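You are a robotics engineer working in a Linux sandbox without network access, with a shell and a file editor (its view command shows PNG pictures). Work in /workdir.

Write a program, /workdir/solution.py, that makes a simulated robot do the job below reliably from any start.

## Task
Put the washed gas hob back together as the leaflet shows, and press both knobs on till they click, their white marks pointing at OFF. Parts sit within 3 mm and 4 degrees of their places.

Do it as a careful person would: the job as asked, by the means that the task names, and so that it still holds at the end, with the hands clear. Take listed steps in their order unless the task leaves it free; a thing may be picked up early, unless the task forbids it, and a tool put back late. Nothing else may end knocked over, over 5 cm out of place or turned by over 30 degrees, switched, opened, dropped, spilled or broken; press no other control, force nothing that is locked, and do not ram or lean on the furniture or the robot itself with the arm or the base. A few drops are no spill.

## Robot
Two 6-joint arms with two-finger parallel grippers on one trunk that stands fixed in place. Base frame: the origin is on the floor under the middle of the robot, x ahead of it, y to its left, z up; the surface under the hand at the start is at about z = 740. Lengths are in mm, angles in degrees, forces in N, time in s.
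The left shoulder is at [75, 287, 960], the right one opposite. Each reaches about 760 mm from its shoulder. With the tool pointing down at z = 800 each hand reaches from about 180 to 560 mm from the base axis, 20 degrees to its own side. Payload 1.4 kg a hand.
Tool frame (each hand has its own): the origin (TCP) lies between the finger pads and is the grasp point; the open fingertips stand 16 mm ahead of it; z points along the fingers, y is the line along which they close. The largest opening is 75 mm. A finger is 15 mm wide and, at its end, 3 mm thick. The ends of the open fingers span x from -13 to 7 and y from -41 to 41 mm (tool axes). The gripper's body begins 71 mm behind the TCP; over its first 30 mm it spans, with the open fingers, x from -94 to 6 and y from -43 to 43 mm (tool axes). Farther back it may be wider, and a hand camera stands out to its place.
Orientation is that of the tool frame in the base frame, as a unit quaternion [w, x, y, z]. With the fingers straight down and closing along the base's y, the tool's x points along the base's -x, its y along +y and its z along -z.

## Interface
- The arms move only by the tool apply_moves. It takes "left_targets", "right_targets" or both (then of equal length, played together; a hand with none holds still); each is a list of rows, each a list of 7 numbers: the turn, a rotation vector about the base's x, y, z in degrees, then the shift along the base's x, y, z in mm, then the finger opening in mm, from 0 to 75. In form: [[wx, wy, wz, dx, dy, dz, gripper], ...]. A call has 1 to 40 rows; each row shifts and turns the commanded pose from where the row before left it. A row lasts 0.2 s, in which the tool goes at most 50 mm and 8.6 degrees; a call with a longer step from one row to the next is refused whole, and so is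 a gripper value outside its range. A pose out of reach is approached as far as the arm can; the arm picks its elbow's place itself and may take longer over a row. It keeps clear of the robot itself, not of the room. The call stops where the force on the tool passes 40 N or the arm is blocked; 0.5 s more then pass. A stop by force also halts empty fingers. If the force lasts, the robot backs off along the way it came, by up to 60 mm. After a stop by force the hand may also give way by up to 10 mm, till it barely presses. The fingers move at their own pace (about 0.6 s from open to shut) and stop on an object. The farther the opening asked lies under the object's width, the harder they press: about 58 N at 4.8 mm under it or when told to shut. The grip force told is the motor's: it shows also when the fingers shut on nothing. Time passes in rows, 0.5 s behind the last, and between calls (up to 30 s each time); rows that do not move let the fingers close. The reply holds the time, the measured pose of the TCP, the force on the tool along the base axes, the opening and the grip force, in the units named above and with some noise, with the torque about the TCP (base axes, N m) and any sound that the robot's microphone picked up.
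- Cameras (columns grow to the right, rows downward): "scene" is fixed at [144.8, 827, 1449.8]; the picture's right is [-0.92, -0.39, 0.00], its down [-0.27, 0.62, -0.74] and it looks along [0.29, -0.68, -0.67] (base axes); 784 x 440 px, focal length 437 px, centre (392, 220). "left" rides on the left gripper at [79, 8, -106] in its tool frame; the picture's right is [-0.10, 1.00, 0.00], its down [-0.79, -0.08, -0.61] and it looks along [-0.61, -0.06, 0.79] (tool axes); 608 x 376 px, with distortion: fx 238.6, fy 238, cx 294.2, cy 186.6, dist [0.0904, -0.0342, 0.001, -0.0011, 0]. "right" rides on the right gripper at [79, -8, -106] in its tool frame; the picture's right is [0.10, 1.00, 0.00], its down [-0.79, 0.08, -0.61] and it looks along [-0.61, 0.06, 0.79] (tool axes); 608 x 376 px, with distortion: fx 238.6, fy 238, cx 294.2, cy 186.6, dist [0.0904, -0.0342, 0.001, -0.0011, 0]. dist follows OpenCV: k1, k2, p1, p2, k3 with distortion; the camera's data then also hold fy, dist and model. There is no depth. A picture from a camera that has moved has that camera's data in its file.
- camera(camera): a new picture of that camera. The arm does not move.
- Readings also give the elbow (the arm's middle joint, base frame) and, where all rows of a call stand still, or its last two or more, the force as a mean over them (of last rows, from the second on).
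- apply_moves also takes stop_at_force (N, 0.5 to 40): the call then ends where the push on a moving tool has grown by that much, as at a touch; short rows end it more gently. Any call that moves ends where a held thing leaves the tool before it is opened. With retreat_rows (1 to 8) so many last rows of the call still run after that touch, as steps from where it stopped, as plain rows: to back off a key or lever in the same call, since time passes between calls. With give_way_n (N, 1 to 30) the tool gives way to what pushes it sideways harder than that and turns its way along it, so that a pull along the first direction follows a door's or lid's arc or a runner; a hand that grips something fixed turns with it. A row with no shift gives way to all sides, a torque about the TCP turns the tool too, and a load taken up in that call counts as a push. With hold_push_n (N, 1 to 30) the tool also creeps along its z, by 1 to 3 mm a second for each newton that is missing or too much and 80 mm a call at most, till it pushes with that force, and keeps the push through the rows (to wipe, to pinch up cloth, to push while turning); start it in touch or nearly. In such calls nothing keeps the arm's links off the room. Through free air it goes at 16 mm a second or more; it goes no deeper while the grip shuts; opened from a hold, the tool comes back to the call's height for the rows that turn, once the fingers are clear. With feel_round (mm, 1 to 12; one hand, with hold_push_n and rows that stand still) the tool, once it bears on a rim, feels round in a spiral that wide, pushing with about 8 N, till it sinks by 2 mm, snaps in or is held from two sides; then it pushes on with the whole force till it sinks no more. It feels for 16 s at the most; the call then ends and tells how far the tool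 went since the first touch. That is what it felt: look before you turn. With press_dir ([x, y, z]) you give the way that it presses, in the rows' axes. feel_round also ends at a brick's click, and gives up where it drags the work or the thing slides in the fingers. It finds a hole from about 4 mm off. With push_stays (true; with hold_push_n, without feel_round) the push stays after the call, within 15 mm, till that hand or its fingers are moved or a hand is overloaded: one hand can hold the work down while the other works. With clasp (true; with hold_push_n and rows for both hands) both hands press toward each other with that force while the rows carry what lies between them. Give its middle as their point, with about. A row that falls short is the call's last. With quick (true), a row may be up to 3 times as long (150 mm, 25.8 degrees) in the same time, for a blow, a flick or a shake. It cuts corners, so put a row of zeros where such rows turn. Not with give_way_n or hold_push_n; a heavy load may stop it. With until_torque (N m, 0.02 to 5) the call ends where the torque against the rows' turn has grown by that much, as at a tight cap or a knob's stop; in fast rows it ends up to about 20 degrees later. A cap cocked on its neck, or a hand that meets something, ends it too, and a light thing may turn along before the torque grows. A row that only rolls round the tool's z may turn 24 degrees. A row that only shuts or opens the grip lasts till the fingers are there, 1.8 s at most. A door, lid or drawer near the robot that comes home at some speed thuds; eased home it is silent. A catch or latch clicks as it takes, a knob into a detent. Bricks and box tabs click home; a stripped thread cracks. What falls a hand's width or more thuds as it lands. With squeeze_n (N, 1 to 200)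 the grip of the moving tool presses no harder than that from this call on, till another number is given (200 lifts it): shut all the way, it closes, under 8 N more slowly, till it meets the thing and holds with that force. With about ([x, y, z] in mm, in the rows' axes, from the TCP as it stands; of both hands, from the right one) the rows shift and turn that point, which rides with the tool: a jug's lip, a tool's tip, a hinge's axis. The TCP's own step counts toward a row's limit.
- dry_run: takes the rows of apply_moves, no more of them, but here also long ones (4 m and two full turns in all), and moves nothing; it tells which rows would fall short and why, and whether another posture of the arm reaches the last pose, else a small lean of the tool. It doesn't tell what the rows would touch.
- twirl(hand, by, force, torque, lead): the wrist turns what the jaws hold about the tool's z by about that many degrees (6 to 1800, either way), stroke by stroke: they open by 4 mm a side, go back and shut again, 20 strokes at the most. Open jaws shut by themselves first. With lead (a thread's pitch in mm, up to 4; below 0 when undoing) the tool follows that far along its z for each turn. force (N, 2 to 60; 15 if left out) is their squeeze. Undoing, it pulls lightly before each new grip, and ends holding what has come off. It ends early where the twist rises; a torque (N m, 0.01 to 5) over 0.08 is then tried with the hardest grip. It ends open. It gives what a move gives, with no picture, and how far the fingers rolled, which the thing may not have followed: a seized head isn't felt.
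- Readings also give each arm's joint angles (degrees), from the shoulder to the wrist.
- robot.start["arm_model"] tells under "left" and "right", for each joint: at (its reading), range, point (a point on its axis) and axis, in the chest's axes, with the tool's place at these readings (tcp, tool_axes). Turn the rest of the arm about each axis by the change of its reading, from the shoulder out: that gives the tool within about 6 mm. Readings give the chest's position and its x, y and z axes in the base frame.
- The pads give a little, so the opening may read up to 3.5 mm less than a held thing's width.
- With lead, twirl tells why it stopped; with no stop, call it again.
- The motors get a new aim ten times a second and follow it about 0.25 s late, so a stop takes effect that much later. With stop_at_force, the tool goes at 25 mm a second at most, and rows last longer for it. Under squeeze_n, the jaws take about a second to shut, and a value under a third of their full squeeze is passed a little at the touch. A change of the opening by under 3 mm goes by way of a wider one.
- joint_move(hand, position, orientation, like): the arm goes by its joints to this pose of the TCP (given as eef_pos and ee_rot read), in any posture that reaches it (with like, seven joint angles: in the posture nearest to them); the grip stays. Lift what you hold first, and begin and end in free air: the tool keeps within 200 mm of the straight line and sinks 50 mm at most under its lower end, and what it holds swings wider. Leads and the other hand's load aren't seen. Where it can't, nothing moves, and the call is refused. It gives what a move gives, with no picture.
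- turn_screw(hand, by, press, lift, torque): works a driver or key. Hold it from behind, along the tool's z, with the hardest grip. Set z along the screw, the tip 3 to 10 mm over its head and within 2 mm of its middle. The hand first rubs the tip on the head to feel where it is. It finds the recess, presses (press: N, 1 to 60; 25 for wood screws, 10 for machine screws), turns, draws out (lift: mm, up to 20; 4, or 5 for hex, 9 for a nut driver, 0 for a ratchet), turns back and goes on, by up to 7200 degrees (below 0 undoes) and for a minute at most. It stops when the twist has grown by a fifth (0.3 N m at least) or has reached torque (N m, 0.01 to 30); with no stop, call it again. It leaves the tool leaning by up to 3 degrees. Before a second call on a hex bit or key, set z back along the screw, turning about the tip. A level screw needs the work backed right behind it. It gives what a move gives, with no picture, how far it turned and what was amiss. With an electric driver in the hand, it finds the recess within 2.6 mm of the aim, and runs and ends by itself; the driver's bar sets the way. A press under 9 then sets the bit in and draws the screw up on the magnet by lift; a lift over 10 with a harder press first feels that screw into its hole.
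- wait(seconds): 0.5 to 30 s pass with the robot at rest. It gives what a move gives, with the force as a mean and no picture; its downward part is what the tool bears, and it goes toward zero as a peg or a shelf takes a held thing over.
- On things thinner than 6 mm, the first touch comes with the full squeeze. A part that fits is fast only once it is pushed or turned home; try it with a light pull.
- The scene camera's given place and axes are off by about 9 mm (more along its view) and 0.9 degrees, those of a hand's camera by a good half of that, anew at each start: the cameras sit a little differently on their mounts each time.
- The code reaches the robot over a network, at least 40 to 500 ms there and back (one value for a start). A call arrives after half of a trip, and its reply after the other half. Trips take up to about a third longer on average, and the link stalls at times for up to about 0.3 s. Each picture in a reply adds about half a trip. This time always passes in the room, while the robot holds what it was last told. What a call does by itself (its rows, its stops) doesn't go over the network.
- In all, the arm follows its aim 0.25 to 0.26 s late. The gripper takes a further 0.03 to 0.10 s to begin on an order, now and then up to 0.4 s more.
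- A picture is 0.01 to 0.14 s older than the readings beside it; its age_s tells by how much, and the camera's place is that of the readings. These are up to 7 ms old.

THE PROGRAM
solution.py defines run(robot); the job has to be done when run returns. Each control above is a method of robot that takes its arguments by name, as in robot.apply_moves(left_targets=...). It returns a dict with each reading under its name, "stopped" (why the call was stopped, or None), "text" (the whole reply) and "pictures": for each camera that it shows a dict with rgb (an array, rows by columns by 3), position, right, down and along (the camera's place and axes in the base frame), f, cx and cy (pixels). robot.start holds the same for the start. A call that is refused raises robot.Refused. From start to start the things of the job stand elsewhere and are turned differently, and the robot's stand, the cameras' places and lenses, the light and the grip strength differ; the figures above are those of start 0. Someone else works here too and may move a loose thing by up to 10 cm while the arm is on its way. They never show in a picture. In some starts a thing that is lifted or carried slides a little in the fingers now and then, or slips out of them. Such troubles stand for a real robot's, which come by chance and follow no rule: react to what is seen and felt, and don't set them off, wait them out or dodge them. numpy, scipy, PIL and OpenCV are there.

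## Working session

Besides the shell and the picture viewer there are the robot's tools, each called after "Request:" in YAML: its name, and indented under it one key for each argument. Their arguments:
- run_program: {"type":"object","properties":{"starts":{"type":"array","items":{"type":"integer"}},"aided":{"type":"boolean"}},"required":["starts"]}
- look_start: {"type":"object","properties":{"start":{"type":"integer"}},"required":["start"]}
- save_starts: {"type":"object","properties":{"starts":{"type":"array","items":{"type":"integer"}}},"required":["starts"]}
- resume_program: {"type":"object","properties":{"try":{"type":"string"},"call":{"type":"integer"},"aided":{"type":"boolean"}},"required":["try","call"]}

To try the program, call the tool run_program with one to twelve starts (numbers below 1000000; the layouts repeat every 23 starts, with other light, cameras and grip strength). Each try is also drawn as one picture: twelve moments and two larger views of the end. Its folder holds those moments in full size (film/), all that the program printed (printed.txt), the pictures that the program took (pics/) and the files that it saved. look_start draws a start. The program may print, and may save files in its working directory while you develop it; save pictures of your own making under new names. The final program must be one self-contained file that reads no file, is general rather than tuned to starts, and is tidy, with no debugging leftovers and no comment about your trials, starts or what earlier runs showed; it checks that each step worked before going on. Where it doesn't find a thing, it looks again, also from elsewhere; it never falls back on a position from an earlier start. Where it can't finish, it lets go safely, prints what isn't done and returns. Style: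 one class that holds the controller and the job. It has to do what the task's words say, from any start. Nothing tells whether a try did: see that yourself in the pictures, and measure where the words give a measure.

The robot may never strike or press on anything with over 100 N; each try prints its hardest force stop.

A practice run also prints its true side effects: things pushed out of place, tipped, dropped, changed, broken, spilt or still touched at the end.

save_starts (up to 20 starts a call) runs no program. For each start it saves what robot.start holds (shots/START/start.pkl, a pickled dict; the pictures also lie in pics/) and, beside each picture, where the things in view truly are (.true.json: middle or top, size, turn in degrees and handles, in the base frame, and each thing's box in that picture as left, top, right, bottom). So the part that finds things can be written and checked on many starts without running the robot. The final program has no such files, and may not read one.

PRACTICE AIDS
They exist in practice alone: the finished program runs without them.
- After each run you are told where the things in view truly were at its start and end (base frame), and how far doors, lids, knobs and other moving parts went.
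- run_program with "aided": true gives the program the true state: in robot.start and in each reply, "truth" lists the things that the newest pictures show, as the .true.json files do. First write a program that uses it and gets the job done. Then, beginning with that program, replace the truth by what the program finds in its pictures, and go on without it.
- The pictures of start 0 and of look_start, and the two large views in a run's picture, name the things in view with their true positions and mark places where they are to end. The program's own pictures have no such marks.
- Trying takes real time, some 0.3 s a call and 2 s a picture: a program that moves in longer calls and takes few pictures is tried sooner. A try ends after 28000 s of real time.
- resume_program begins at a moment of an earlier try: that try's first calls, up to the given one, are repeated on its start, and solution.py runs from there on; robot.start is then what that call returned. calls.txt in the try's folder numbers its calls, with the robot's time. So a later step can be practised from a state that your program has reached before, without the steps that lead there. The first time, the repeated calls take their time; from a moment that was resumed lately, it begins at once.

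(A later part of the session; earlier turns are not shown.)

Request:
run_program:
  starts: [400,401,402,403,404,405,406,407,408,409,410,411]
  aided: false

```text
start 400: the program ran to its end; ended at 674 s after 343 calls; force stops 0; side effects: none; picture: runs/054_start400/film.png
truly, at the start (base frame, mm): gas hob middle [526.0, -19.0, 776.0], turned -87.0 degrees; drip ring middle [356.0, 367.0, 748.0], turned -3.0 degrees; large burner crown middle [333.0, -322.0, 749.0], turned 37.0 degrees; large burner cap middle [327.0, 114.0, 748.0], turned -92.0 degrees; pan support middle [579.0, 337.0, 765.0], turned 158.0 degrees; knob bezel middle [332.0, 48.0, 744.0], turned -90.0 degrees; drip ring middle [396.0, -465.0, 748.0], turned -43.0 degrees; small burner crown middle [414.0, 224.0, 749.0], turned -161.0 degrees; small burner cap middle [344.0, -194.0, 748.0], turned -50.0 degrees; pan support middle [612.0, -375.0, 765.0], turned 92.0 degrees; knob bezel middle [300.0, 181.0, 744.0], turned -3.0 degrees; hob knob middle [358.0, -121.0, 755.0], turned -78.0 degrees; hob knob middle [487.0, -263.0, 755.0], turned -59.0 degrees
truly, at the end (base frame, mm): gas hob middle [526.0, -19.0, 776.0], turned -87.0 degrees; drip ring middle [558.0, 75.0, 798.0], turned -28.0 degrees; large burner crown middle [556.0, 75.0, 811.0], turned 138.0 degrees; large burner cap middle [556.0, 76.0, 822.0], turned -80.0 degrees; pan support middle [557.0, 75.0, 815.0], turned -177.0 degrees; knob bezel middle [444.0, -116.0, 794.0], turned -117.0 degrees; drip ring middle [566.0, -110.0, 798.0], turned 11.0 degrees; small burner crown middle [565.0, -110.0, 811.0], turned -147.0 degrees; small burner cap middle [564.0, -110.0, 822.0], turned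 -48.0 degrees; pan support middle [565.0, -110.0, 815.0], turned 93.0 degrees; knob bezel middle [434.0, 69.0, 794.0], turned 31.0 degrees; hob knob middle [434.0, 70.0, 814.0], turned -87.0 degrees; hob knob middle [443.0, -116.0, 814.0], turned -86.0 degrees
The hob is put together.

start 401: the program ran to its end; ended at 795 s after 354 calls; force stops 0; side effects: none; picture: runs/054_start401/film.png
truly, at the start (base frame, mm): gas hob middle [540.0, 14.0, 776.0], turned -88.0 degrees; drip ring middle [419.0, 389.0, 748.0], turned -13.0 degrees; large burner crown middle [356.0, -295.0, 749.0], turned -67.0 degrees; large burner cap middle [346.0, -80.0, 748.0], turned -96.0 degrees; pan support middle [623.0, 375.0, 765.0], turned 1.0 degrees; knob bezel middle [498.0, 272.0, 744.0], turned 100.0 degrees; drip ring middle [329.0, -428.0, 748.0], turned -108.0 degrees; small burner crown middle [355.0, 213.0, 749.0], turned 59.0 degrees; small burner cap middle [361.0, -201.0, 748.0], turned -110.0 degrees; pan support middle [665.0, -326.0, 765.0], turned 73.0 degrees; knob bezel middle [446.0, -252.0, 744.0], turned -66.0 degrees; hob knob middle [354.0, 102.0, 755.0], turned -62.0 degrees; hob knob middle [455.0, -370.0, 755.0], turned -166.0 degrees
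truly, at the end (base frame, mm): gas hob middle [540.0, 14.0, 776.0], turned -88.0 degrees; drip ring middle [572.0, 108.0, 798.0], turned -64.0 degrees; large burner crown middle [571.0, 108.0, 811.0], turned -26.0 degrees; large burner cap middle [572.0, 108.0, 822.0], turned -54.0 degrees; pan support middle [571.0, 108.0, 815.0], turned 2.0 degrees; knob bezel middle [450.0, 104.0, 794.0], turned 92.0 degrees; drip ring middle [578.0, -77.0, 798.0], turned -48.0 degrees; small burner crown middle [577.0, -78.0, 811.0], turned 21.0 degrees; small burner cap middle [578.0, -78.0, 822.0], turned -98.0 degrees; pan support middle [578.0, -78.0, 815.0], turned 92.0 degrees; knob bezel middle [454.0, -82.0, 794.0], turned -64.0 degrees; hob knob middle [449.0, 104.0, 814.0], turned -88.0 degrees; hob knob middle [455.0, -82.0, 814.0], turned -88.0 degrees
Trying again: the right arm was stopped: stopped in row 11 (right hand): the held thing left the tool; the commanded pose is now the measured one
Trying again: the hob knob is not where it was
The hob is put together.

start 402: the program ran to its end; ended at 753 s after 352 calls; force stops 0; side effects: none; picture: runs/054_start402/film.png
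truly, at the start (base frame, mm): gas hob middle [572.0, 15.0, 776.0], turned -91.0 degrees; drip ring middle [444.0, 409.0, 748.0], turned -71.0 degrees; large burner crown middle [465.0, -311.0, 749.0], turned -87.0 degrees; large burner cap middle [542.0, 283.0, 748.0], turned -174.0 degrees; pan support middle [690.0, 327.0, 765.0], turned -83.0 degrees; knob bezel middle [406.0, 111.0, 744.0], turned -84.0 degrees; drip ring middle [400.0, -418.0, 748.0], turned 1.0 degrees; small burner crown middle [413.0, 258.0, 749.0], turned -26.0 degrees; small burner cap middle [389.0, -190.0, 748.0], turned -87.0 degrees; pan support middle [659.0, -365.0, 765.0], turned 95.0 degrees; knob bezel middle [381.0, -125.0, 744.0], turned -94.0 degrees; hob knob middle [363.0, -9.0, 755.0], turned 138.0 degrees; hob knob middle [565.0, -228.0, 755.0], turned -127.0 degrees
truly, at the end (base frame, mm): gas hob middle [572.0, 15.0, 776.0], turned -91.0 degrees; drip ring middle [607.0, 107.0, 798.0], turned -103.0 degrees; large burner crown middle [608.0, 106.0, 811.0], turned -37.0 degrees; large burner cap middle [609.0, 106.0, 822.0], turned 174.0 degrees; pan support middle [609.0, 107.0, 815.0], turned -91.0 degrees; knob bezel middle [486.0, 110.0, 794.0], turned -117.0 degrees; drip ring middle [605.0, -78.0, 798.0], turned 57.0 degrees; small burner crown middle [605.0, -79.0, 811.0], turned -49.0 degrees; small burner cap middle [605.0, -79.0, 822.0], turned -100.0 degrees; pan support middle [605.0, -78.0, 815.0], turned 89.0 degrees; knob bezel middle [483.0, -76.0, 794.0], turned -96.0 degrees; hob knob middle [486.0, 109.0, 814.0], turned -90.0 degrees; hob knob middle [482.0, -76.0, 814.0], turned -93.0 degrees; pot of basil middle [40.0, 770.0, 1000.0], turned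 90.0 degrees
The hob is put together.

start 403: the program ran to its end; ended at 1646 s after 680 calls; force stops 0; side effects: none; picture: runs/054_start403/film.png
truly, at the start (base frame, mm): gas hob middle [658.0, -8.0, 776.0], turned 90.0 degrees; drip ring middle [455.0, 468.0, 748.0], turned 40.0 degrees; large burner crown middle [414.0, -211.0, 749.0], turned -79.0 degrees; large burner cap middle [467.0, 313.0, 748.0], turned -78.0 degrees; pan support middle [636.0, 392.0, 765.0], turned 165.0 degrees; knob bezel middle [412.0, 156.0, 744.0], turned -27.0 degrees; drip ring middle [462.0, -353.0, 748.0], turned 87.0 degrees; small burner crown middle [386.0, 293.0, 749.0], turned 177.0 degrees; small burner cap middle [476.0, -94.0, 748.0], turned -112.0 degrees; pan support middle [636.0, -321.0, 765.0], turned 80.0 degrees; knob bezel middle [427.0, -25.0, 744.0], turned -100.0 degrees; hob knob middle [445.0, 41.0, 755.0], turned -47.0 degrees; hob knob middle [487.0, -182.0, 755.0], turned 55.0 degrees
truly, at the end (base frame, mm): gas hob middle [657.0, -31.0, 776.0], turned 90.0 degrees; drip ring middle [621.0, 61.0, 798.0], turned -34.0 degrees; large burner crown middle [624.0, -124.0, 811.0], turned -90.0 degrees; large burner cap middle [624.0, -123.0, 822.0], turned -129.0 degrees; pan support middle [622.0, 61.0, 815.0], turned -180.0 degrees; knob bezel middle [744.0, 63.0, 794.0], turned -29.0 degrees; drip ring middle [623.0, -123.0, 798.0], turned 120.0 degrees; small burner crown middle [622.0, 62.0, 811.0], turned 117.0 degrees; small burner cap middle [622.0, 61.0, 822.0], turned -92.0 degrees; pan support middle [623.0, -123.0, 815.0], turned 90.0 degrees; knob bezel middle [745.0, -123.0, 794.0], turned -129.0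 degrees; hob knob middle [745.0, 63.0, 814.0], turned 91.0 degrees; hob knob middle [746.0, -123.0, 814.0], turned 90.0 degrees
The hob is put together.

start 404: the program ran to its end; ended at 649 s after 333 calls; force stops 0; side effects: none; picture: runs/054_start404/film.png
truly, at the start (base frame, mm): gas hob middle [586.0, -69.0, 776.0], turned -87.0 degrees; drip ring middle [410.0, 304.0, 748.0], turned 2.0 degrees; large burner crown middle [385.0, -414.0, 749.0], turned 179.0 degrees; large burner cap middle [372.0, 90.0, 748.0], turned -80.0 degrees; pan support middle [598.0, 247.0, 765.0], turned -106.0 degrees; knob bezel middle [404.0, -33.0, 744.0], turned -98.0 degrees; drip ring middle [367.0, -529.0, 748.0], turned -79.0 degrees; small burner crown middle [434.0, 176.0, 749.0], turned 128.0 degrees; small burner cap middle [405.0, -210.0, 748.0], turned -31.0 degrees; pan support middle [701.0, -441.0, 765.0], turned -160.0 degrees; knob bezel middle [322.0, -50.0, 744.0], turned -140.0 degrees; hob knob middle [492.0, -326.0, 755.0], turned -150.0 degrees; hob knob middle [397.0, -296.0, 755.0], turned -133.0 degrees; potato middle [580.0, 690.0, 937.0], turned 90.0 degrees
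truly, at the end (base frame, mm): gas hob middle [586.0, -69.0, 776.0], turned -87.0 degrees; drip ring middle [616.0, 25.0, 798.0], turned -59.0 degrees; large burner crown middle [615.0, 26.0, 811.0], turned -91.0 degrees; large burner cap middle [616.0, 25.0, 822.0], turned -57.0 degrees; pan support middle [615.0, 25.0, 815.0], turned -87.0 degrees; knob bezel middle [493.0, 18.0, 794.0], turned -95.0 degrees; drip ring middle [626.0, -159.0, 798.0], turned -14.0 degrees; small burner crown middle [625.0, -161.0, 811.0], turned 112.0 degrees; small burner cap middle [626.0, -161.0, 822.0], turned -38.0 degrees; pan support middle [626.0, -160.0, 815.0], turned -177.0 degrees; knob bezel middle [504.0, -167.0, 794.0], turned -177.0 degrees; hob knob middle [503.0, -167.0, 814.0], turned -86.0 degrees; hob knob middle [493.0, 19.0, 814.0], turned -88.0 degrees
The hob is put together.

start 405: the program ran to its end; ended at 918 s after 431 calls; force stops 0; side effects: none; picture: runs/054_start405/film.png
truly, at the start (base frame, mm): gas hob middle [597.0, 34.0, 776.0], turned -88.0 degrees; drip ring middle [474.0, 451.0, 748.0], turned 144.0 degrees; large burner crown middle [383.0, -225.0, 749.0], turned -94.0 degrees; large burner cap middle [418.0, 120.0, 748.0], turned 175.0 degrees; pan support middle [645.0, 365.0, 765.0], turned 176.0 degrees; knob bezel middle [336.0, 24.0, 744.0], turned 126.0 degrees; drip ring middle [418.0, -360.0, 748.0], turned 13.0 degrees; small burner crown middle [409.0, 281.0, 749.0], turned -123.0 degrees; small burner cap middle [416.0, -133.0, 748.0], turned -51.0 degrees; pan support middle [595.0, -316.0, 765.0], turned 115.0 degrees; knob bezel middle [345.0, -43.0, 744.0], turned -11.0 degrees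; hob knob middle [417.0, -8.0, 755.0], turned -110.0 degrees; hob knob middle [459.0, -242.0, 755.0], turned -168.0 degrees
truly, at the end (base frame, mm): gas hob middle [597.0, 34.0, 776.0], turned -88.0 degrees; drip ring middle [629.0, 129.0, 798.0], turned 78.0 degrees; large burner crown middle [628.0, 128.0, 811.0], turned -82.0 degrees; large burner cap middle [629.0, 128.0, 822.0], turned 178.0 degrees; pan support middle [628.0, 128.0, 815.0], turned -178.0 degrees; knob bezel middle [507.0, 124.0, 794.0], turned 149.0 degrees; drip ring middle [636.0, -57.0, 798.0], turned 109.0 degrees; small burner crown middle [635.0, -57.0, 811.0], turned -159.0 degrees; small burner cap middle [635.0, -57.0, 822.0], turned -57.0 degrees; pan support middle [635.0, -58.0, 815.0], turned 92.0 degrees; knob bezel middle [512.0, -61.0, 794.0], turned -26.0 degrees; hob knob middle [506.0, 124.0, 814.0], turned -88.0 degrees; hob knob middle [513.0, -62.0, 814.0], turned -87.0 degrees
Trying again: the drip ring is not where it was
Trying again: the left arm was stopped: stopped in row 8 (left hand): the held thing left the tool; the commanded pose is now the measured one
The hob is put together.

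start 406: the program ran to its end; ended at 723 s after 346 calls; force stops 0; side effects: none; picture: runs/054_start406/film.png
truly, at the start (base frame, mm): gas hob middle [545.0, 49.0, 776.0], turned -89.0 degrees; drip ring middle [412.0, 484.0, 748.0], turned 108.0 degrees; large burner crown middle [359.0, -142.0, 749.0], turned -110.0 degrees; large burner cap middle [371.0, 356.0, 748.0], turned 165.0 degrees; pan support middle [600.0, 424.0, 765.0], turned 6.0 degrees; knob bezel middle [265.0, 127.0, 744.0], turned -120.0 degrees; drip ring middle [362.0, -369.0, 748.0], turned -155.0 degrees; small burner crown middle [373.0, 230.0, 749.0], turned -13.0 degrees; small burner cap middle [308.0, 12.0, 748.0], turned -1.0 degrees; pan support middle [602.0, -282.0, 765.0], turned 130.0 degrees; knob bezel middle [300.0, 249.0, 744.0], turned -154.0 degrees; hob knob middle [329.0, 109.0, 755.0], turned 170.0 degrees; hob knob middle [429.0, -227.0, 755.0], turned -107.0 degrees; colander middle [230.0, 880.0, 953.0], turned 110.0 degrees
truly, at the end (base frame, mm): gas hob middle [545.0, 49.0, 776.0], turned -89.0 degrees; drip ring middle [580.0, 142.0, 798.0], turned 65.0 degrees; large burner crown middle [578.0, 142.0, 811.0], turned -81.0 degrees; large burner cap middle [578.0, 142.0, 822.0], turned 135.0 degrees; pan support middle [579.0, 143.0, 815.0], turned 1.0 degrees; knob bezel middle [458.0, -45.0, 794.0], turned -171.0 degrees; drip ring middle [582.0, -42.0, 798.0], turned -91.0 degrees; small burner crown middle [581.0, -43.0, 811.0], turned -23.0 degrees; small burner cap middle [581.0, -43.0, 822.0], turned -30.0 degrees; pan support middle [581.0, -43.0, 815.0], turned 91.0 degrees; knob bezel middle [456.0, 141.0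, 794.0], turned -134.0 degrees; hob knob middle [456.0, 141.0, 814.0], turned -89.0 degrees; hob knob middle [459.0, -45.0, 814.0], turned -89.0 degrees
The hob is put together.

start 407: the program ran to its end; ended at 742 s after 349 calls; force stops 0; side effects: none; picture: runs/054_start407/film.png
truly, at the start (base frame, mm): gas hob middle [588.0, -21.0, 776.0], turned -90.0 degrees; drip ring middle [418.0, 360.0, 748.0], turned 128.0 degrees; large burner crown middle [378.0, -281.0, 749.0], turned -75.0 degrees; large burner cap middle [484.0, 222.0, 748.0], turned -5.0 degrees; pan support middle [719.0, 273.0, 765.0], turned -79.0 degrees; knob bezel middle [375.0, 59.0, 744.0], turned 58.0 degrees; drip ring middle [419.0, -414.0, 748.0], turned -42.0 degrees; small burner crown middle [368.0, 152.0, 749.0], turned -23.0 degrees; small burner cap middle [382.0, -199.0, 748.0], turned -158.0 degrees; pan support middle [591.0, -377.0, 765.0], turned -91.0 degrees; knob bezel middle [370.0, -116.0, 744.0], turned -67.0 degrees; hob knob middle [362.0, -23.0, 755.0], turned -69.0 degrees; hob knob middle [461.0, -268.0, 755.0], turned 154.0 degrees; potato middle [580.0, 740.0, 937.0], turned 90.0 degrees
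truly, at the end (base frame, mm): gas hob middle [588.0, -21.0, 776.0], turned -90.0 degrees; drip ring middle [623.0, 72.0, 798.0], turned 111.0 degrees; large burner crown middle [622.0, 72.0, 811.0], turned -35.0 degrees; large burner cap middle [623.0, 72.0, 822.0], turned 25.0 degrees; pan support middle [621.0, 72.0, 815.0], turned -90.0 degrees; knob bezel middle [500.0, 72.0, 794.0], turned 69.0 degrees; drip ring middle [623.0, -114.0, 798.0], turned 9.0 degrees; small burner crown middle [622.0, -114.0, 811.0], turned -62.0 degrees; small burner cap middle [623.0, -114.0, 822.0], turned -158.0 degrees; pan support middle [622.0, -114.0, 815.0], turned -90.0 degrees; knob bezel middle [500.0, -114.0, 794.0], turned -96.0 degrees; hob knob middle [500.0, 72.0, 814.0], turned -89.0 degrees; hob knob middle [500.0, -114.0, 814.0], turned -90.0 degrees
The hob is put together.

start 408: the program ran to its end; ended at 1003 s after 442 calls; force stops 0; side effects: none; picture: runs/054_start408/film.png
truly, at the start (base frame, mm): gas hob middle [418.0, 102.0, 776.0], turned -84.0 degrees; drip ring middle [282.0, 421.0, 748.0], turned -98.0 degrees; large burner crown middle [227.0, -213.0, 749.0], turned -91.0 degrees; large burner cap middle [203.0, 219.0, 748.0], turned 8.0 degrees; pan support middle [479.0, 424.0, 765.0], turned 54.0 degrees; knob bezel middle [232.0, 148.0, 744.0], turned -90.0 degrees; drip ring middle [221.0, -347.0, 748.0], turned 159.0 degrees; small burner crown middle [212.0, 315.0, 749.0], turned 89.0 degrees; small burner cap middle [312.0, -217.0, 748.0], turned -81.0 degrees; pan support middle [545.0, -281.0, 765.0], turned 100.0 degrees; knob bezel middle [222.0, 90.0, 744.0], turned -1.0 degrees; hob knob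 middle [219.0, 18.0, 755.0], turned -73.0 degrees; hob knob middle [381.0, -262.0, 755.0], turned -137.0 degrees; leaflet middle [683.0, 48.0, 873.0], turned -92.0 degrees
truly, at the end (base frame, mm): gas hob middle [418.0, 102.0, 776.0], turned -84.0 degrees; drip ring middle [443.0, 198.0, 798.0], turned -163.0 degrees; large burner crown middle [442.0, 198.0, 811.0], turned -125.0 degrees; large burner cap middle [441.0, 198.0, 822.0], turned 73.0 degrees; pan support middle [443.0, 198.0, 815.0], turned 6.0 degrees; knob bezel middle [321.0, 185.0, 794.0], turned -134.0 degrees; drip ring middle [462.0, 13.0, 798.0], turned -91.0 degrees; small burner crown middle [461.0, 12.0, 811.0], turned 114.0 degrees; small burner cap middle [461.0, 12.0, 822.0], turned -74.0 degrees; pan support middle [462.0, 13.0, 815.0], turned 96.0 degrees; knob bezel middle [340.0, -1.0, 794.0], turned 55.0 degrees; hob knob middle [321.0, 185.0, 814.0], turned -84.0 degrees; hob knob middle [340.0, 0.0, 814.0], turned -84.0 degrees
Trying again: the left arm was stopped: stopped in row 7 (left hand): the held thing left the tool; the commanded pose is now the measured one
Trying again: the right arm was stopped: right hand out of reach, approached as far as the arm can
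Trying again: the right arm was stopped: right hand out of reach, approached as far as the arm can
Trying again: the right arm was stopped: right hand out of reach, approached as far as the arm can
Trying again: the right arm was stopped: right hand out of reach, approached as far as the arm can
Trying again: the left arm was stopped: left hand out of reach, approached as far as the arm can
Trying again: the right arm was stopped: right hand out of reach, approached as far as the arm can
Trying again: the left arm was stopped: left hand out of reach, approached as far as the arm can
The hob is put together.

start 409: the program ran to its end; ended at 1077 s after 389 calls; force stops 0; side effects: none; picture: runs/054_start409/film.png
truly, at the start (base frame, mm): gas hob middle [573.0, 0.0, 776.0], turned -84.0 degrees; drip ring middle [441.0, 419.0, 748.0], turned 17.0 degrees; large burner crown middle [376.0, -257.0, 749.0], turned 132.0 degrees; large burner cap middle [373.0, 202.0, 748.0], turned 92.0 degrees; pan support middle [670.0, 364.0, 765.0], turned 122.0 degrees; knob bezel middle [365.0, 83.0, 744.0], turned -101.0 degrees; drip ring middle [499.0, -409.0, 748.0], turned 147.0 degrees; small burner crown middle [502.0, 306.0, 749.0], turned 176.0 degrees; small burner cap middle [358.0, -152.0, 748.0], turned -77.0 degrees; pan support middle [761.0, -346.0, 765.0], turned 62.0 degrees; knob bezel middle [363.0, -85.0, 744.0], turned -94.0 degrees; hob knob middle [384.0, 4.0, 755.0], turned -47.0 degrees; hob knob middle [552.0, -285.0, 755.0], turned -81.0 degrees
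truly, at the end (base frame, mm): gas hob middle [573.0, 0.0, 776.0], turned -84.0 degrees; drip ring middle [598.0, 96.0, 798.0], turned -24.0 degrees; large burner crown middle [597.0, 96.0, 811.0], turned 170.0 degrees; large burner cap middle [598.0, 96.0, 822.0], turned 108.0 degrees; pan support middle [598.0, 96.0, 815.0], turned 96.0 degrees; knob bezel middle [365.0, 83.0, 744.0], turned -101.0 degrees; drip ring middle [617.0, -89.0, 798.0], turned -164.0 degrees; small burner crown middle [617.0, -89.0, 811.0], turned 124.0 degrees; small burner cap middle [617.0, -89.0, 822.0], turned -110.0 degrees; pan support middle [853.0, -315.0, 765.0], turned 62.0 degrees; knob bezel middle [363.0, -85.0, 744.0], turned -94.0 degrees; hob knob middle [384.0, 4.0, 755.0], turned -47.0 degrees; hob knob middle [552.0, -285.0, 755.0], turned -81.0 degrees
Trying again: the right arm was stopped: stopped in row 7 (right hand): the arm was blocked; the commanded pose is now the measured one
Trying again: the right arm was stopped: stopped in row 7 (right hand): the arm was blocked; the commanded pose is now the measured one
Trying again: the right arm was stopped: stopped in row 7 (right hand): the arm was blocked; the commanded pose is now the measured one
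Trying again: the right arm was stopped: stopped in row 5 (right hand): the arm was blocked; the commanded pose is now the measured one
Trying again: the right arm was stopped: stopped in row 8 (right hand): the arm was blocked; the commanded pose is now the measured one
Trying again: the pan support is not where it was
Trying again: the pan support is not where it was
Trying again: no grasp brings the pan support to its place
Trying again: no grasp brings the pan support to its place
Trying again: no grasp brings the pan support to its place
Trying again: no grasp brings the pan support to its place
Trying again: no grasp brings the pan support to its place
Trying again: no grasp brings the pan support to its place
Trying again: no grasp brings the pan support to its place
Not in place: pan support, knob bezel, knob bezel, hob knob, hob knob

start 410: the program ran to its end; ended at 863 s after 421 calls; force stops 0; side effects: none; picture: runs/054_start410/film.png
truly, at the start (base frame, mm): gas hob middle [508.0, 70.0, 776.0], turned -90.0 degrees; drip ring middle [365.0, 459.0, 748.0], turned 101.0 degrees; large burner crown middle [316.0, -248.0, 749.0], turned -175.0 degrees; large burner cap middle [336.0, 237.0, 748.0], turned 0.0 degrees; pan support middle [626.0, 377.0, 765.0], turned -159.0 degrees; knob bezel middle [318.0, 108.0, 744.0], turned 4.0 degrees; drip ring middle [378.0, -352.0, 748.0], turned -178.0 degrees; small burner crown middle [448.0, 334.0, 749.0], turned -23.0 degrees; small burner cap middle [338.0, -124.0, 748.0], turned -99.0 degrees; pan support middle [561.0, -253.0, 765.0], turned -148.0 degrees; knob bezel middle [294.0, -51.0, 744.0], turned 39.0 degrees; hob knob middle [335.0, 45.0, 755.0], turned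 93.0 degrees; hob knob middle [415.0, -231.0, 755.0], turned -41.0 degrees
truly, at the end (base frame, mm): gas hob middle [508.0, 70.0, 776.0], turned -90.0 degrees; drip ring middle [544.0, 162.0, 798.0], turned 61.0 degrees; large burner crown middle [542.0, 162.0, 811.0], turned -107.0 degrees; large burner cap middle [543.0, 162.0, 822.0], turned -11.0 degrees; pan support middle [543.0, 162.0, 815.0], turned -180.0 degrees; knob bezel middle [420.0, 163.0, 794.0], turned 24.0 degrees; drip ring middle [544.0, -23.0, 798.0], turned -125.0 degrees; small burner crown middle [543.0, -24.0, 811.0], turned -54.0 degrees; small burner cap middle [543.0, -24.0, 822.0], turned -100.0 degrees; pan support middle [543.0, -24.0, 815.0], turned -180.0 degrees; knob bezel middle [421.0, -23.0, 794.0], turned 8.0 degrees; hob knob middle [420.0, 162.0, 814.0], turned -90.0 degrees; hob knob middle [420.0, -24.0, 814.0], turned -90.0 degrees
Trying again: the large burner crown does not go down into its place
Trying again: the large burner crown is not where it was
Trying again: the left arm was stopped: stopped in row 8 (left hand): the held thing left the tool; the commanded pose is now the measured one
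The hob is put together.

start 411: the program ran to its end; ended at 682 s after 335 calls; force stops 0; side effects: none; picture: runs/054_start411/film.png
truly, at the start (base frame, mm): gas hob middle [480.0, -3.0, 776.0], turned -88.0 degrees; drip ring middle [308.0, 403.0, 748.0], turned 21.0 degrees; large burner crown middle [287.0, -240.0, 749.0], turned -18.0 degrees; large burner cap middle [268.0, 140.0, 748.0], turned -2.0 degrees; pan support middle [566.0, 330.0, 765.0], turned -152.0 degrees; knob bezel middle [426.0, 265.0, 744.0], turned -3.0 degrees; drip ring middle [297.0, -428.0, 748.0], turned -176.0 degrees; small burner crown middle [332.0, 255.0, 749.0], turned -18.0 degrees; small burner cap middle [286.0, -134.0, 748.0], turned -26.0 degrees; pan support middle [635.0, -340.0, 765.0], turned 163.0 degrees; knob bezel middle [303.0, -55.0, 744.0], turned -179.0 degrees; hob knob middle [295.0, 29.0, 755.0], turned -113.0 degrees; hob knob middle [424.0, -369.0, 755.0], turned -168.0 degrees; potato middle [480.0, 790.0, 937.0], turned 90.0 degrees
truly, at the end (base frame, mm): gas hob middle [480.0, -3.0, 776.0], turned -88.0 degrees; drip ring middle [513.0, 90.0, 798.0], turned -27.0 degrees; large burner crown middle [511.0, 91.0, 811.0], turned 24.0 degrees; large burner cap middle [512.0, 91.0, 822.0], turned 40.0 degrees; pan support middle [512.0, 91.0, 815.0], turned -178.0 degrees; knob bezel middle [390.0, 87.0, 794.0], turned -20.0 degrees; drip ring middle [518.0, -93.0, 798.0], turned -123.0 degrees; small burner crown middle [518.0, -94.0, 811.0], turned -65.0 degrees; small burner cap middle [517.0, -95.0, 822.0], turned -55.0 degrees; pan support middle [518.0, -94.0, 815.0], turned -178.0 degrees; knob bezel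 middle [396.0, -98.0, 794.0], turned 173.0 degrees; hob knob middle [389.0, 87.0, 814.0], turned -88.0 degrees; hob knob middle [396.0, -99.0, 814.0], turned -88.0 degrees
The hob is put together.
```

View /workdir/runs/054_start409/film.png

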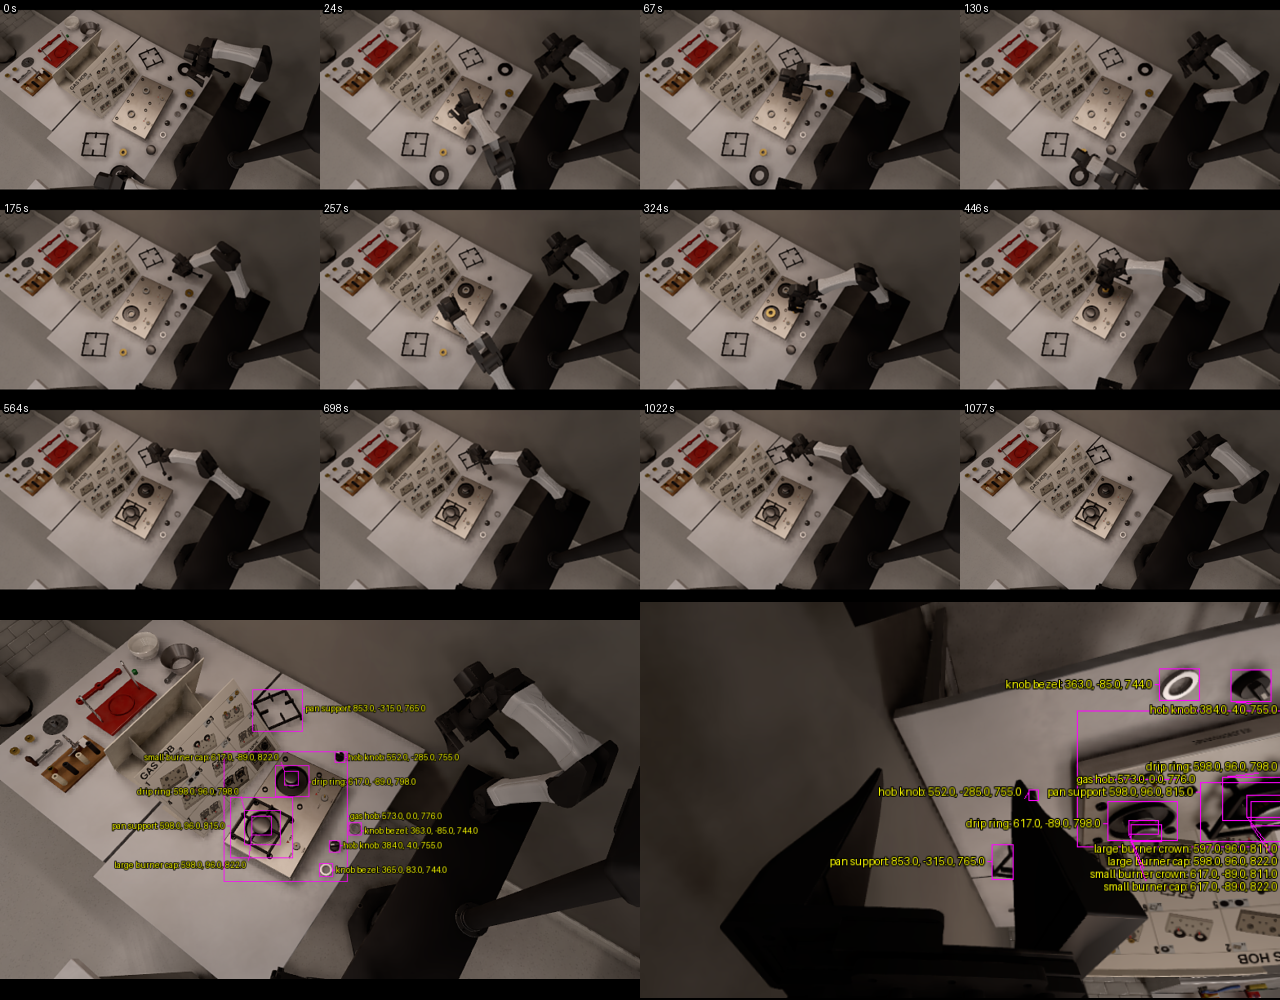

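```bash
cd /workdir; ls runs/054_start409 | head; grep -n "blocked" runs/054_start409/calls.txt | cut -c1-250; head -5 runs/054_start409/calls.txt | cut -c1-300; grep -n -B8 -A3 "blocked" runs/047_start317/log.txt | cut -c1-220 | head -90
```

```text
calls.txt
film
film.png
pics
printed.txt
solution.py
1 3.3 s apply_moves
2 6.9 s apply_moves
3 12.9 s apply_moves
4 13.1 s camera
5 18.5 s apply_moves
394-250 647   drive [ -1.3  -0.1 -19.3] err [0.4 2.1 0.2] bias [-0.  -0.2  0.3 -0.3 -0.   0. ]
395-251 650   drive [ -0.4   0.7 -27.6] err [ 0.1 -0.6  2. ] bias [-0.  -0.1  0.4 -0.4 -0.   0. ]
396-252 650 look 101 right hob 0.00 0 innov [0.0 0.0 -0.0 | -0.0 0.0 -0.0]
397-252 650   examine pan support q 0.90 share 0.90 n 360 [-1.4 1.6 -1.0 | -0.1 0.3 0.2]
398-253 652   drive [-0.4  2.  -3.1] err [-0.2 -3.1  0.7] bias [-0.  -0.1  0.4 -0.4 -0.   0. ]
399-254 652 look 102 right hob 0.00 0 innov [0.0 0.0 -0.0 | -0.0 0.0 -0.0]
400-254 652   examine pan support q 0.89 share 0.89 n 346 [0.9 -2.3 0.0 | 0.1 -0.1 -0.2]
401-255 654   fingers 0 6.8 moved [-0.3  0.2 -2.6]
402:256 657   REPLY ['stopped in row 8 (right hand): the arm was blocked; the commanded pose is now the measured one']
403:256 657 TROUBLE the right arm was stopped: stopped in row 8 (right hand): the arm was blocked; the commanded pose is now the measured one
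404-256 657 RECOVER left None 19.8
405-256 657 RECOVER right pan support 6.8
406-258 660   drive [ 0.3  0.2 30.1] err [-1.8 -0.5 -7.8] bias [-0.  -0.2  0.1 -0.1 -0.  -0. ]
--
419-268 682   cross right [ 729.8 -315.   833.9] err [0.4 1.8 8.8]
420-269 682 look 105 right hob 0.00 0 innov [0.0 0.0 -0.0 | -0.0 0.0 -0.0]
421-269 682   examine pan support q 0.98 share 0.98 n 354 [-1.0 0.9 -1.4 | -0.2 1.3 0.0]
422-270 684   drive [ -0.9   3.  -28.3] err [-0.  -3.6  3.5] bias [-0.  -0.1  0.1 -0.1 -0.  -0. ]
423-271 686   drive [  0.2  -0.7 -31.1] err [-0.7  0.6  0.3] bias [-0.  -0.   0.  -0.1 -0.  -0. ]
424-272 686 look 106 right hob 0.00 0 innov [0.0 0.0 -0.0 | -0.0 0.0 -0.0]
425-272 686   examine pan support q 0.89 share 0.89 n 346 [-0.1 -0.4 -1.0 | 0.0 0.2 0.0]
426-273 688   fingers 0 6.8 moved [ 0.1  0.4 -0.1]
427:274 691   REPLY ['stopped in row 8 (right hand): the arm was blocked; the commanded pose is now the measured one']
428:274 691 TROUBLE the right arm was stopped: stopped in row 8 (right hand): the arm was blocked; the commanded pose is now the measured one
429-274 691 RECOVER left None 19.8
430-274 691 RECOVER right pan support 6.8
431-276 694   drive [ 0.1  0.1 30.1] err [-1.  -0.2 -5.2] bias [-0.  -0.2  0.1 -0.1 -0.  -0. ]
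--
456-294 727   examine pan support q 0.89 share 0.89 n 316 [-0.4 1.2 -0.5 | -0.0 0.1 0.1]
457-295 730   drive [ 4.3 -4.3  6. ] err [0.9 4.3 4.3] bias [ 0.1 -0.1  0.2 -0.2 -0.  -0. ]
458-296 730 look 113 right hob 0.00 0 innov [0.0 0.0 -0.0 | -0.0 0.0 -0.0]
459-296 730   examine pan support q 0.89 share 0.89 n 375 [0.9 -1.6 0.5 | 0.1 -0.0 -0.2]
460-297 733   drive [-2.  -5.2 -7.3] err [0.4 3.2 1.5] bias [ 0.1 -0.1  0.2 -0.2 -0.  -0. ]
461-298 733 look 114 right hob 0.00 0 innov [0.0 0.0 -0.0 | -0.0 0.0 -0.0]
462-298 733   examine pan support q 0.89 share 0.89 n 341 [-0.3 0.6 -0.5 | 0.0 -0.0 0.0]
463-299 735   fingers 0 6.8 moved [-0.6 -0.6 -1.2]
464:300 738   REPLY ['stopped in row 8 (right hand): the arm was blocked; the commanded pose is now the measured one']
465:300 738 TROUBLE the right arm was stopped: stopped in row 8 (right hand): the arm was blocked; the commanded pose is now the measured one
466-300 738 RECOVER left None 19.8
467-300 738 RECOVER right pan support 6.8
468-302 741   drive [ 0.2 -0.5 30. ] err [-0.8  1.6 -6.5] bias [ 0.1 -0.3  0.1 -0.  -0.  -0. ]
--
481-312 764   cross right [ 737.9 -314.5  831.9] err [-0.4 -1.2 -4.7]
482-313 764 look 117 right hob 0.00 0 innov [0.0 0.0 -0.0 | -0.0 0.0 -0.0]
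483-313 764   examine pan support q 0.92 share 0.92 n 357 [-2.9 2.2 -2.0 | -0.0 1.1 0.2]
484-314 766   drive [ -1.3   0.5 -15.2] err [0.4 4.4 1.2] bias [-0.  -0.1  0.1 -0.  -0.  -0. ]
485-315 768   drive [ -0.3   3.  -28.9] err [-0.3 -3.5  0.1] bias [-0.  -0.1  0.1  0.  -0.  -0. ]
486-316 768 look 118 right hob 0.00 0 innov [0.0 0.0 -0.0 | -0.0 0.0 -0.0]
487-316 768   examine pan support q 0.77 share 0.77 n 272 [-0.1 -0.4 0.0 | -0.1 0.4 -0.0]
488-317 770   fingers 0 6.8 moved [-0.4 -0.1 -0. ]
489:318 773   REPLY ['stopped in row 8 (right hand): the arm was blocked; the commanded pose is now the measured one']
490:318 773 TROUBLE the right arm was stopped: stopped in row 8 (right hand): the arm was blocked; the commanded pose is now the measured one
491-318 773 RECOVER left None 19.8
492-318 773 RECOVER right pan support 6.8
493:320 776   REPLY ['stopped in row 8 (right hand): the arm was blocked; the commanded pose is now the measured one']
494-322 780   fingers 20 19.8 moved [7.4 0.3 6.3]
495-324 784   drive [-0.3 -0.6 42.3] err [-3.1  0.2 -7.1] bias [-0.  -0.2 -0.1 -0.  -0.  -0. ]
496-324 784 RECOVER left None 19.8
```

```bash
cd /workdir; ls runs/054_start409/pics | grep -c png; ls runs/054_start409/pics | grep png | sed -n '80,150p' | tr '\n' ' '; echo; sed -n '225,330p' runs/054_start409/calls.txt | awk '{printf "%s %s %s | ", $1,$2,substr($4,1,5)}'; echo; cat runs/054_start409/pics/$(ls runs/054_start409/pics | grep json | sed -n 100p) | head -c 600; cat dev/mont.py; sed -n 1,138p dev/arm.py
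```

```text
141
231_left.png 234_left.png 236_left.png 240_left.png 242_left.png 245_left.png 247_left.png 249_left.png 251_left.png 255_left.png 259_right.png 262_right.png 264_right.png 266_right.png 268_right.png 270_right.png 278_right.png 282_right.png 287_right.png 290_right.png 292_right.png 294_right.png 297_right.png 299_right.png 306_right.png 310_right.png 316_right.png 319_right.png 321_right.png 323_right.png 330_right.png 335_right.png 340_right.png 343_right.png 345_right.png 358_right.png 361_right.png 365_right.png 367_right.png 369_right.png 372_right.png 376_right.png 378_right.png 380_right.png 385_right.png 387_right.png 389_right.png 394_right.png 396_right.png 398_right.png 403_right.png 405_right.png 407_right.png 411_right.png 414_right.png 416_right.png 420_right.png 422_right.png 424_right.png 429_right.png 431_right.png 433_right.png 
225 537.3 camer | 226 540.0 apply | 227 540.2 camer | 228 543.1 apply | 229 543.4 camer | 230 546.4 apply | 231 546.7 camer | 232 549.3 apply | 233 549.6 camer | 234 551.2 apply | 235 553.0 apply | 236 555.8 apply | 237 556.8 joint | 238 559.2 apply | 239 564.4 apply | 240 564.7 camer | 241 566.9 apply | 242 569.1 apply | 243 571.3 apply | 244 571.6 camer | 245 574.2 apply | 246 575.6 apply | 247 578.2 apply | 248 581.3 apply | 249 581.5 camer | 250 584.0 apply | 251 586.2 apply | 252 586.4 camer | 253 589.3 apply | 254 589.6 camer | 255 592.4 apply | 256 592.7 camer | 257 595.7 apply | 258 596.0 camer | 259 598.8 apply | 260 599.0 camer | 261 600.7 apply | 262 602.5 apply | 263 605.2 apply | 264 606.2 joint | 265 608.6 apply | 266 614.1 apply | 267 614.5 camer | 268 616.9 apply | 269 619.1 apply | 270 621.2 apply | 271 621.5 camer | 272 624.1 apply | 273 625.5 apply | 274 628.1 apply | 275 631.4 apply | 276 631.6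 camer | 277 633.9 apply | 278 636.0 apply | 279 636.3 camer | 280 639.1 apply | 281 639.4 camer | 282 642.2 apply | 283 642.5 camer | 284 644.1 apply | 285 645.9 apply | 286 648.6 apply | 287 649.6 joint | 288 652.0 apply | 289 657.4 apply | 290 657.7 camer | 291 659.9 apply | 292 662.1 apply | 293 664.3 apply | 294 664.5 camer | 295 667.1 apply | 296 668.5 apply | 297 671.1 apply | 298 674.5 apply | 299 674.8 camer | 300 677.2 apply | 301 679.4 apply | 302 679.7 camer | 303 682.1 apply | 304 682.4 camer | 305 684.1 apply | 306 686.4 apply | 307 687.3 joint | 308 690.2 apply | 309 692.6 apply | 310 694.0 apply | 311 695.0 joint | 312 697.6 apply | 313 699.0 apply | 314 701.3 apply | 315 704.0 apply | 316 704.2 camer | 317 706.8 apply | 318 709.0 apply | 319 709.2 camer | 320 711.0 apply | 321 713.3 apply | 322 717.9 apply | 323 718.4 camer | 324 721.4 apply | 325 721.7 camer | 326 724.3 apply | 327 724.6 camer | 328 758.3 apply | 329 758.6 camer | 330 760.3 apply | 
{"position": [596.2, -263.0, 800.1], "right": [0.3908, 0.9178, -0.0704], "down": [0.0134, 0.0708, 0.9974], "along": [0.9203, -0.3907, 0.0154], "f": 238.6, "cx": 294.2, "cy": 186.6, "fy": 238.0, "dist": [0.0904, -0.0342, 0.001, -0.0011, 0], "model": "radial", "age_s": 0.132}import sys,cv2,numpy as np
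def mont(files,out,cols=2,scale=1.0,rot=False,gamma=1.0):
    ims=[]
    for f in files:
        im=cv2.imread(f) if isinstance(f,str) else f
        if rot: im=im[::-1,::-1]
        im=cv2.resize(im,None,fx=scale,fy=scale,interpolation=cv2.INTER_CUBIC if scale>=1 else cv2.INTER_AREA)
        if gamma!=1: im=(255*(im/255.)**gamma).astype(np.uint8)
        if isinstance(f,str): cv2.putText(im,f.split('/')[-1][:-4],(3,14),0,0.5,(0,255,255),1)
        ims.append(im)
    h=max(i.shape[0] for i in ims);w=max(i.shape[1] for i in ims)
    ims=[np.pad(i,((0,h-i.shape[0]),(0,w-i.shape[1]),(0,0))) for i in ims]
    while len(ims)%cols: ims.append(ims[0]*0)
    cv2.imwrite(out,np.vstack([np.hstack(ims[r:r+cols]) for r in range(0,len(ims),cols)]))
if __name__=='__main__':
    mont(sys.argv[5:],sys.argv[1],int(sys.argv[2]),float(sys.argv[3]),gamma=float(sys.argv[4]),rot=True)
from geo import *
# ---------------------------------------------------------------- the arms

DOWN = np.diag([-1.0, 1.0, -1.0])
SHOULDER_OFFSET, UPPER_ARM, FOREARM, FOREARM_CRANK, WRIST = 20.0, 264.0, 252.2, np.radians(13.76), 74.0
WRIST_TO_TCP = np.array([44.0, 0.0, 167.0])
# The elbow is kept well bent, since a stretched arm is unsteady and falls short of its readings.
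JOINT_LOW, JOINT_HIGH = np.radians([[-100, -30, 31, -88, -88, -118], [100, 118, 168, 88, 88, 118]])


def facing(azimuth, tilt):
    """The tool's axes: pointing down, then tilted forward and swung to the azimuth."""
    return rot([0, 0, np.radians(azimuth)]) @ rot([0, -np.radians(tilt), 0]) @ DOWN


def forward(shoulder, q):
    """The tool's pose at joint angles q (swing, shoulder, elbow, pitch, roll, twist)."""
    bends = np.array([q[1], q[1] + q[2] - FOREARM_CRANK, q[1] + q[2] + q[3]])
    links = np.array([UPPER_ARM, FOREARM, WRIST])
    swing = rot([0, 0, q[0]])
    axes = swing @ rot([0, bends[2] - np.pi, 0]) @ rot([q[4], 0, 0]) @ rot([0, 0, q[5]]) @ DOWN
    wrist = swing @ [SHOULDER_OFFSET + links @ np.sin(bends), 0, links @ np.cos(bends)]
    return pose(shoulder + wrist + axes @ WRIST_TO_TCP, axes)


def inverse(shoulder, tool):
    """The joint angles for a pose of the tool; beyond reach, the elbow's falls under its range."""
    x, y, z = tool[:3, 3] - tool[:3, :3] @ WRIST_TO_TCP - shoulder
    swing = np.arctan2(y, x)
    m = rot([0, 0, -swing]) @ tool[:3, :3] @ DOWN
    pitch = np.pi + np.arctan2(m[0, 2], m[2, 2])
    out, up = np.hypot(x, y) - SHOULDER_OFFSET - WRIST * np.sin(pitch), z - WRIST * np.cos(pitch)
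    cosine = (out * out + up * up - UPPER_ARM ** 2 - FOREARM ** 2) / (2 * UPPER_ARM * FOREARM)
    bend = np.arccos(np.clip(cosine, -1, 1))
    lift = np.arctan2(out, up) - np.arctan2(FOREARM * np.sin(bend), UPPER_ARM + FOREARM * np.cos(bend))
    elbow = bend + FOREARM_CRANK - max(cosine - 1, 0)
    return np.array([swing, lift, elbow, pitch - lift - elbow, -np.arcsin(m[1, 2]), np.arctan2(m[1, 0], m[1, 1])])


# An arm's calibration: what lies between its readings and the truth, with the values and spreads expected.
# OFFSETS, SAG and PLAY act on the joints; BASE, MOUNT and LOCAL nudge the shoulder, the camera and the tool.
OFFSETS, SAG, PLAY, BASE, MOUNT, LOCAL, LENGTH = (*[slice(6 * i, 6 * i + 6) for i in range(6)], 36)
EXPECTED = np.r_[np.zeros(12), np.radians([-.15, 0, 0, 0, -.07, 0]), np.zeros(18), -2.0]
DOUBT = np.r_[np.radians([1, 1, 1, 3.5, 3.5, 3.5]),
              np.radians([0, .3, .3, .5, .3, 0]),
              np.radians([.08, .03, .03, .08, .08, .1]),
              30, 30, 10, np.radians([1, 1, 6]),
              3.5, 3.5, 8, np.radians([.5, .5, .5]),
              .5, .5, .5, np.radians([.12, .12, .12]),
              3.0]
SURPRISE = np.r_[np.zeros(18), 3, 3, 0, np.radians([0, 0, .7]), np.zeros(6), 3, 3, 3, np.radians([.4, .4, .4]), 0]
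PLAY_WIDTH = np.radians(.15)
STIFFNESS = np.array([80, 80, 80, 10, 10, 10]) * 1000.0      # N mm for each radian that a joint is off its aim


def levers(q):
    """A measure of the arm's own weight on each joint."""
    upper, fore, hand = np.sin([q[1], q[1] + q[2] - FOREARM_CRANK, q[1] + q[2] + q[3]])
    return np.array([0, upper + fore + .4 * hand, fore + .4 * hand, hand, np.sin(q[4]), 0])


def friction_lag(q):
    """By how much each moving joint trails its aim."""
    return np.radians([.24, .17 + .33 * levers(q)[1], .33, .47, .43, .38])


def yielding(q, point, heading=(0, 0, -1)):
    """How far the joints give way for each newton that pulls at this point of the tool."""
    rates = forward(0, q)[:3, :3] @ jacobian(lambda angles: forward(0, angles) @ pose(point), q)[:3]
    return heading @ rates / STIFFNESS


def droop(q, play, x):
    """By how much the true joint angles lie above their readings."""
    return x[OFFSETS] + x[SAG] * levers(q) + x[PLAY] * play


def true_tool(arm, q, x):
    """The tool's true pose at the joint readings q, by the calibration x."""
    tool = forward(0, q + droop(q, arm.play, x)) @ pose((0, 0, x[LENGTH]))
    return nudged(pose(arm.shoulder), x[BASE]) @ nudged(tool, x[LOCAL])


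def joints_for(arm, tool):
    """The joint readings at which the tool truly has this pose."""
    x = arm.calibration
    tool = inv(nudged(pose(arm.shoulder), x[BASE])) @ tool @ inv(nudged(pose((0, 0, x[LENGTH])), x[LOCAL]))
    q = inverse(0, tool)
    return q - droop(q - x[OFFSETS], arm.play, x)


def rates_of(arm, frame):
    """How a frame that rides on the tool shifts and turns with each joint, along and about the world's axes."""
    axes = (true_tool(arm, arm.q, arm.calibration) @ frame)[:3, :3]
    return np.kron(np.eye(2), axes) @ jacobian(lambda q: true_tool(arm, q, arm.calibration) @ frame, arm.q)


def room_in_joints(q):
    """Degrees from the nearest joint limit."""
    return np.degrees(np.minimum(q - JOINT_LOW, JOINT_HIGH - q).min(-1))


FINGERTIP, PAD = 16.4, np.array([-1.0, 0.0, 10.0])
HAND_BODY = solid(box(HAND, (-94, 7), (-66, 66), (-102, -57), pitch=80))
BODY_FRONT, BODY_SIDE, BODY_TOP = 162, 450, 863         # the plate that carries the arms
BODY = solid(box(HAND, (-100, BODY_FRONT + 5), (-BODY_SIDE, BODY_SIDE), (820, BODY_TOP + 2), pitch=500))


@lru_cache(maxsize=200)
def fingers(opening):
    tip = [(6, 0, 16.4), (6, 2.6, 16.4), (-6.1, 0, 15.4), (6, 7.4, -10.8), (6, 0, -10.8), (-20, 1, -2)]
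    root = [(-6.1, 0, 15.4), (6, 7.4, -10.8), (6, 0, -10.8), (6, 22.4, -46.4), (6, 24.2, -59), (6, 3, -59),
            (-48.5, 1.5, -23), (-66, 3, -38), (-66, 3, -59)]
    return solid(*[hull(HAND, [(x, side * (y + opening / 2), z) for x, y, z in corners])
                   for side in (1, -1) for corners in (tip, root)])


def hand_balls(arm, opening):
    """Balls (x, y, z, radius) that stand for the hand; the first twelve make the ends of the fingers."""
    finger = [(5, 1.5, 15, 1.5), (-6, 1.5, 15, 1.5), (4, 3, 3, 2.5), (-17, 2, 6, 2), (2, 4, -10, 4), (-27, 2, -3, 2),
              (0, 8, -24, 7), (-3, 12, -42, 10), (-38, 3, -13, 3), (-48, 3, -23, 3), (-64, 4, -40, 4)]
    body = [(x, y, z, 12) for x in (-84, -44, -4) for y in (-54, -18, 18, 54) for z in (-70, -95)]
    camera = [(*arm.mount[:3, 3] + [9, 0, -13], 22), (40, 0, -110, 16)]
    motor = [(-44, 0, -130, 42), (-44, 0, -175, 42)]
    both = [(x, side * (y + opening / 2), z, r) for x, y, z, r in finger for side in (1, -1)]
    return np.array(both + body + camera + motor)


def wrist_ball(q):
    """The ball, in the tool's frame, that stands for the motor ahead of the wrist."""
    return [*(rot([0, 0, -q[5]]) @ [60, 0, 0] @ DOWN - WRIST_TO_TCP), 48]


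def grasp_pose(kind, stand, bearing, tilt, grip):
    """The tool's pose for gripping a part that stands at this pose."""
    axes, t = facing(0, tilt), np.radians(tilt)
    spot = stand @ pose(yaw=bearing) @ pose((*grip[:2], kind.tip), rot([np.radians(grip[2]), 0, 0]))
    return spot @ pose((-(axes @ PAD)[0], 0, FINGERTIP * np.cos(t) + 6 * abs(np.sin(t))), axes)
```

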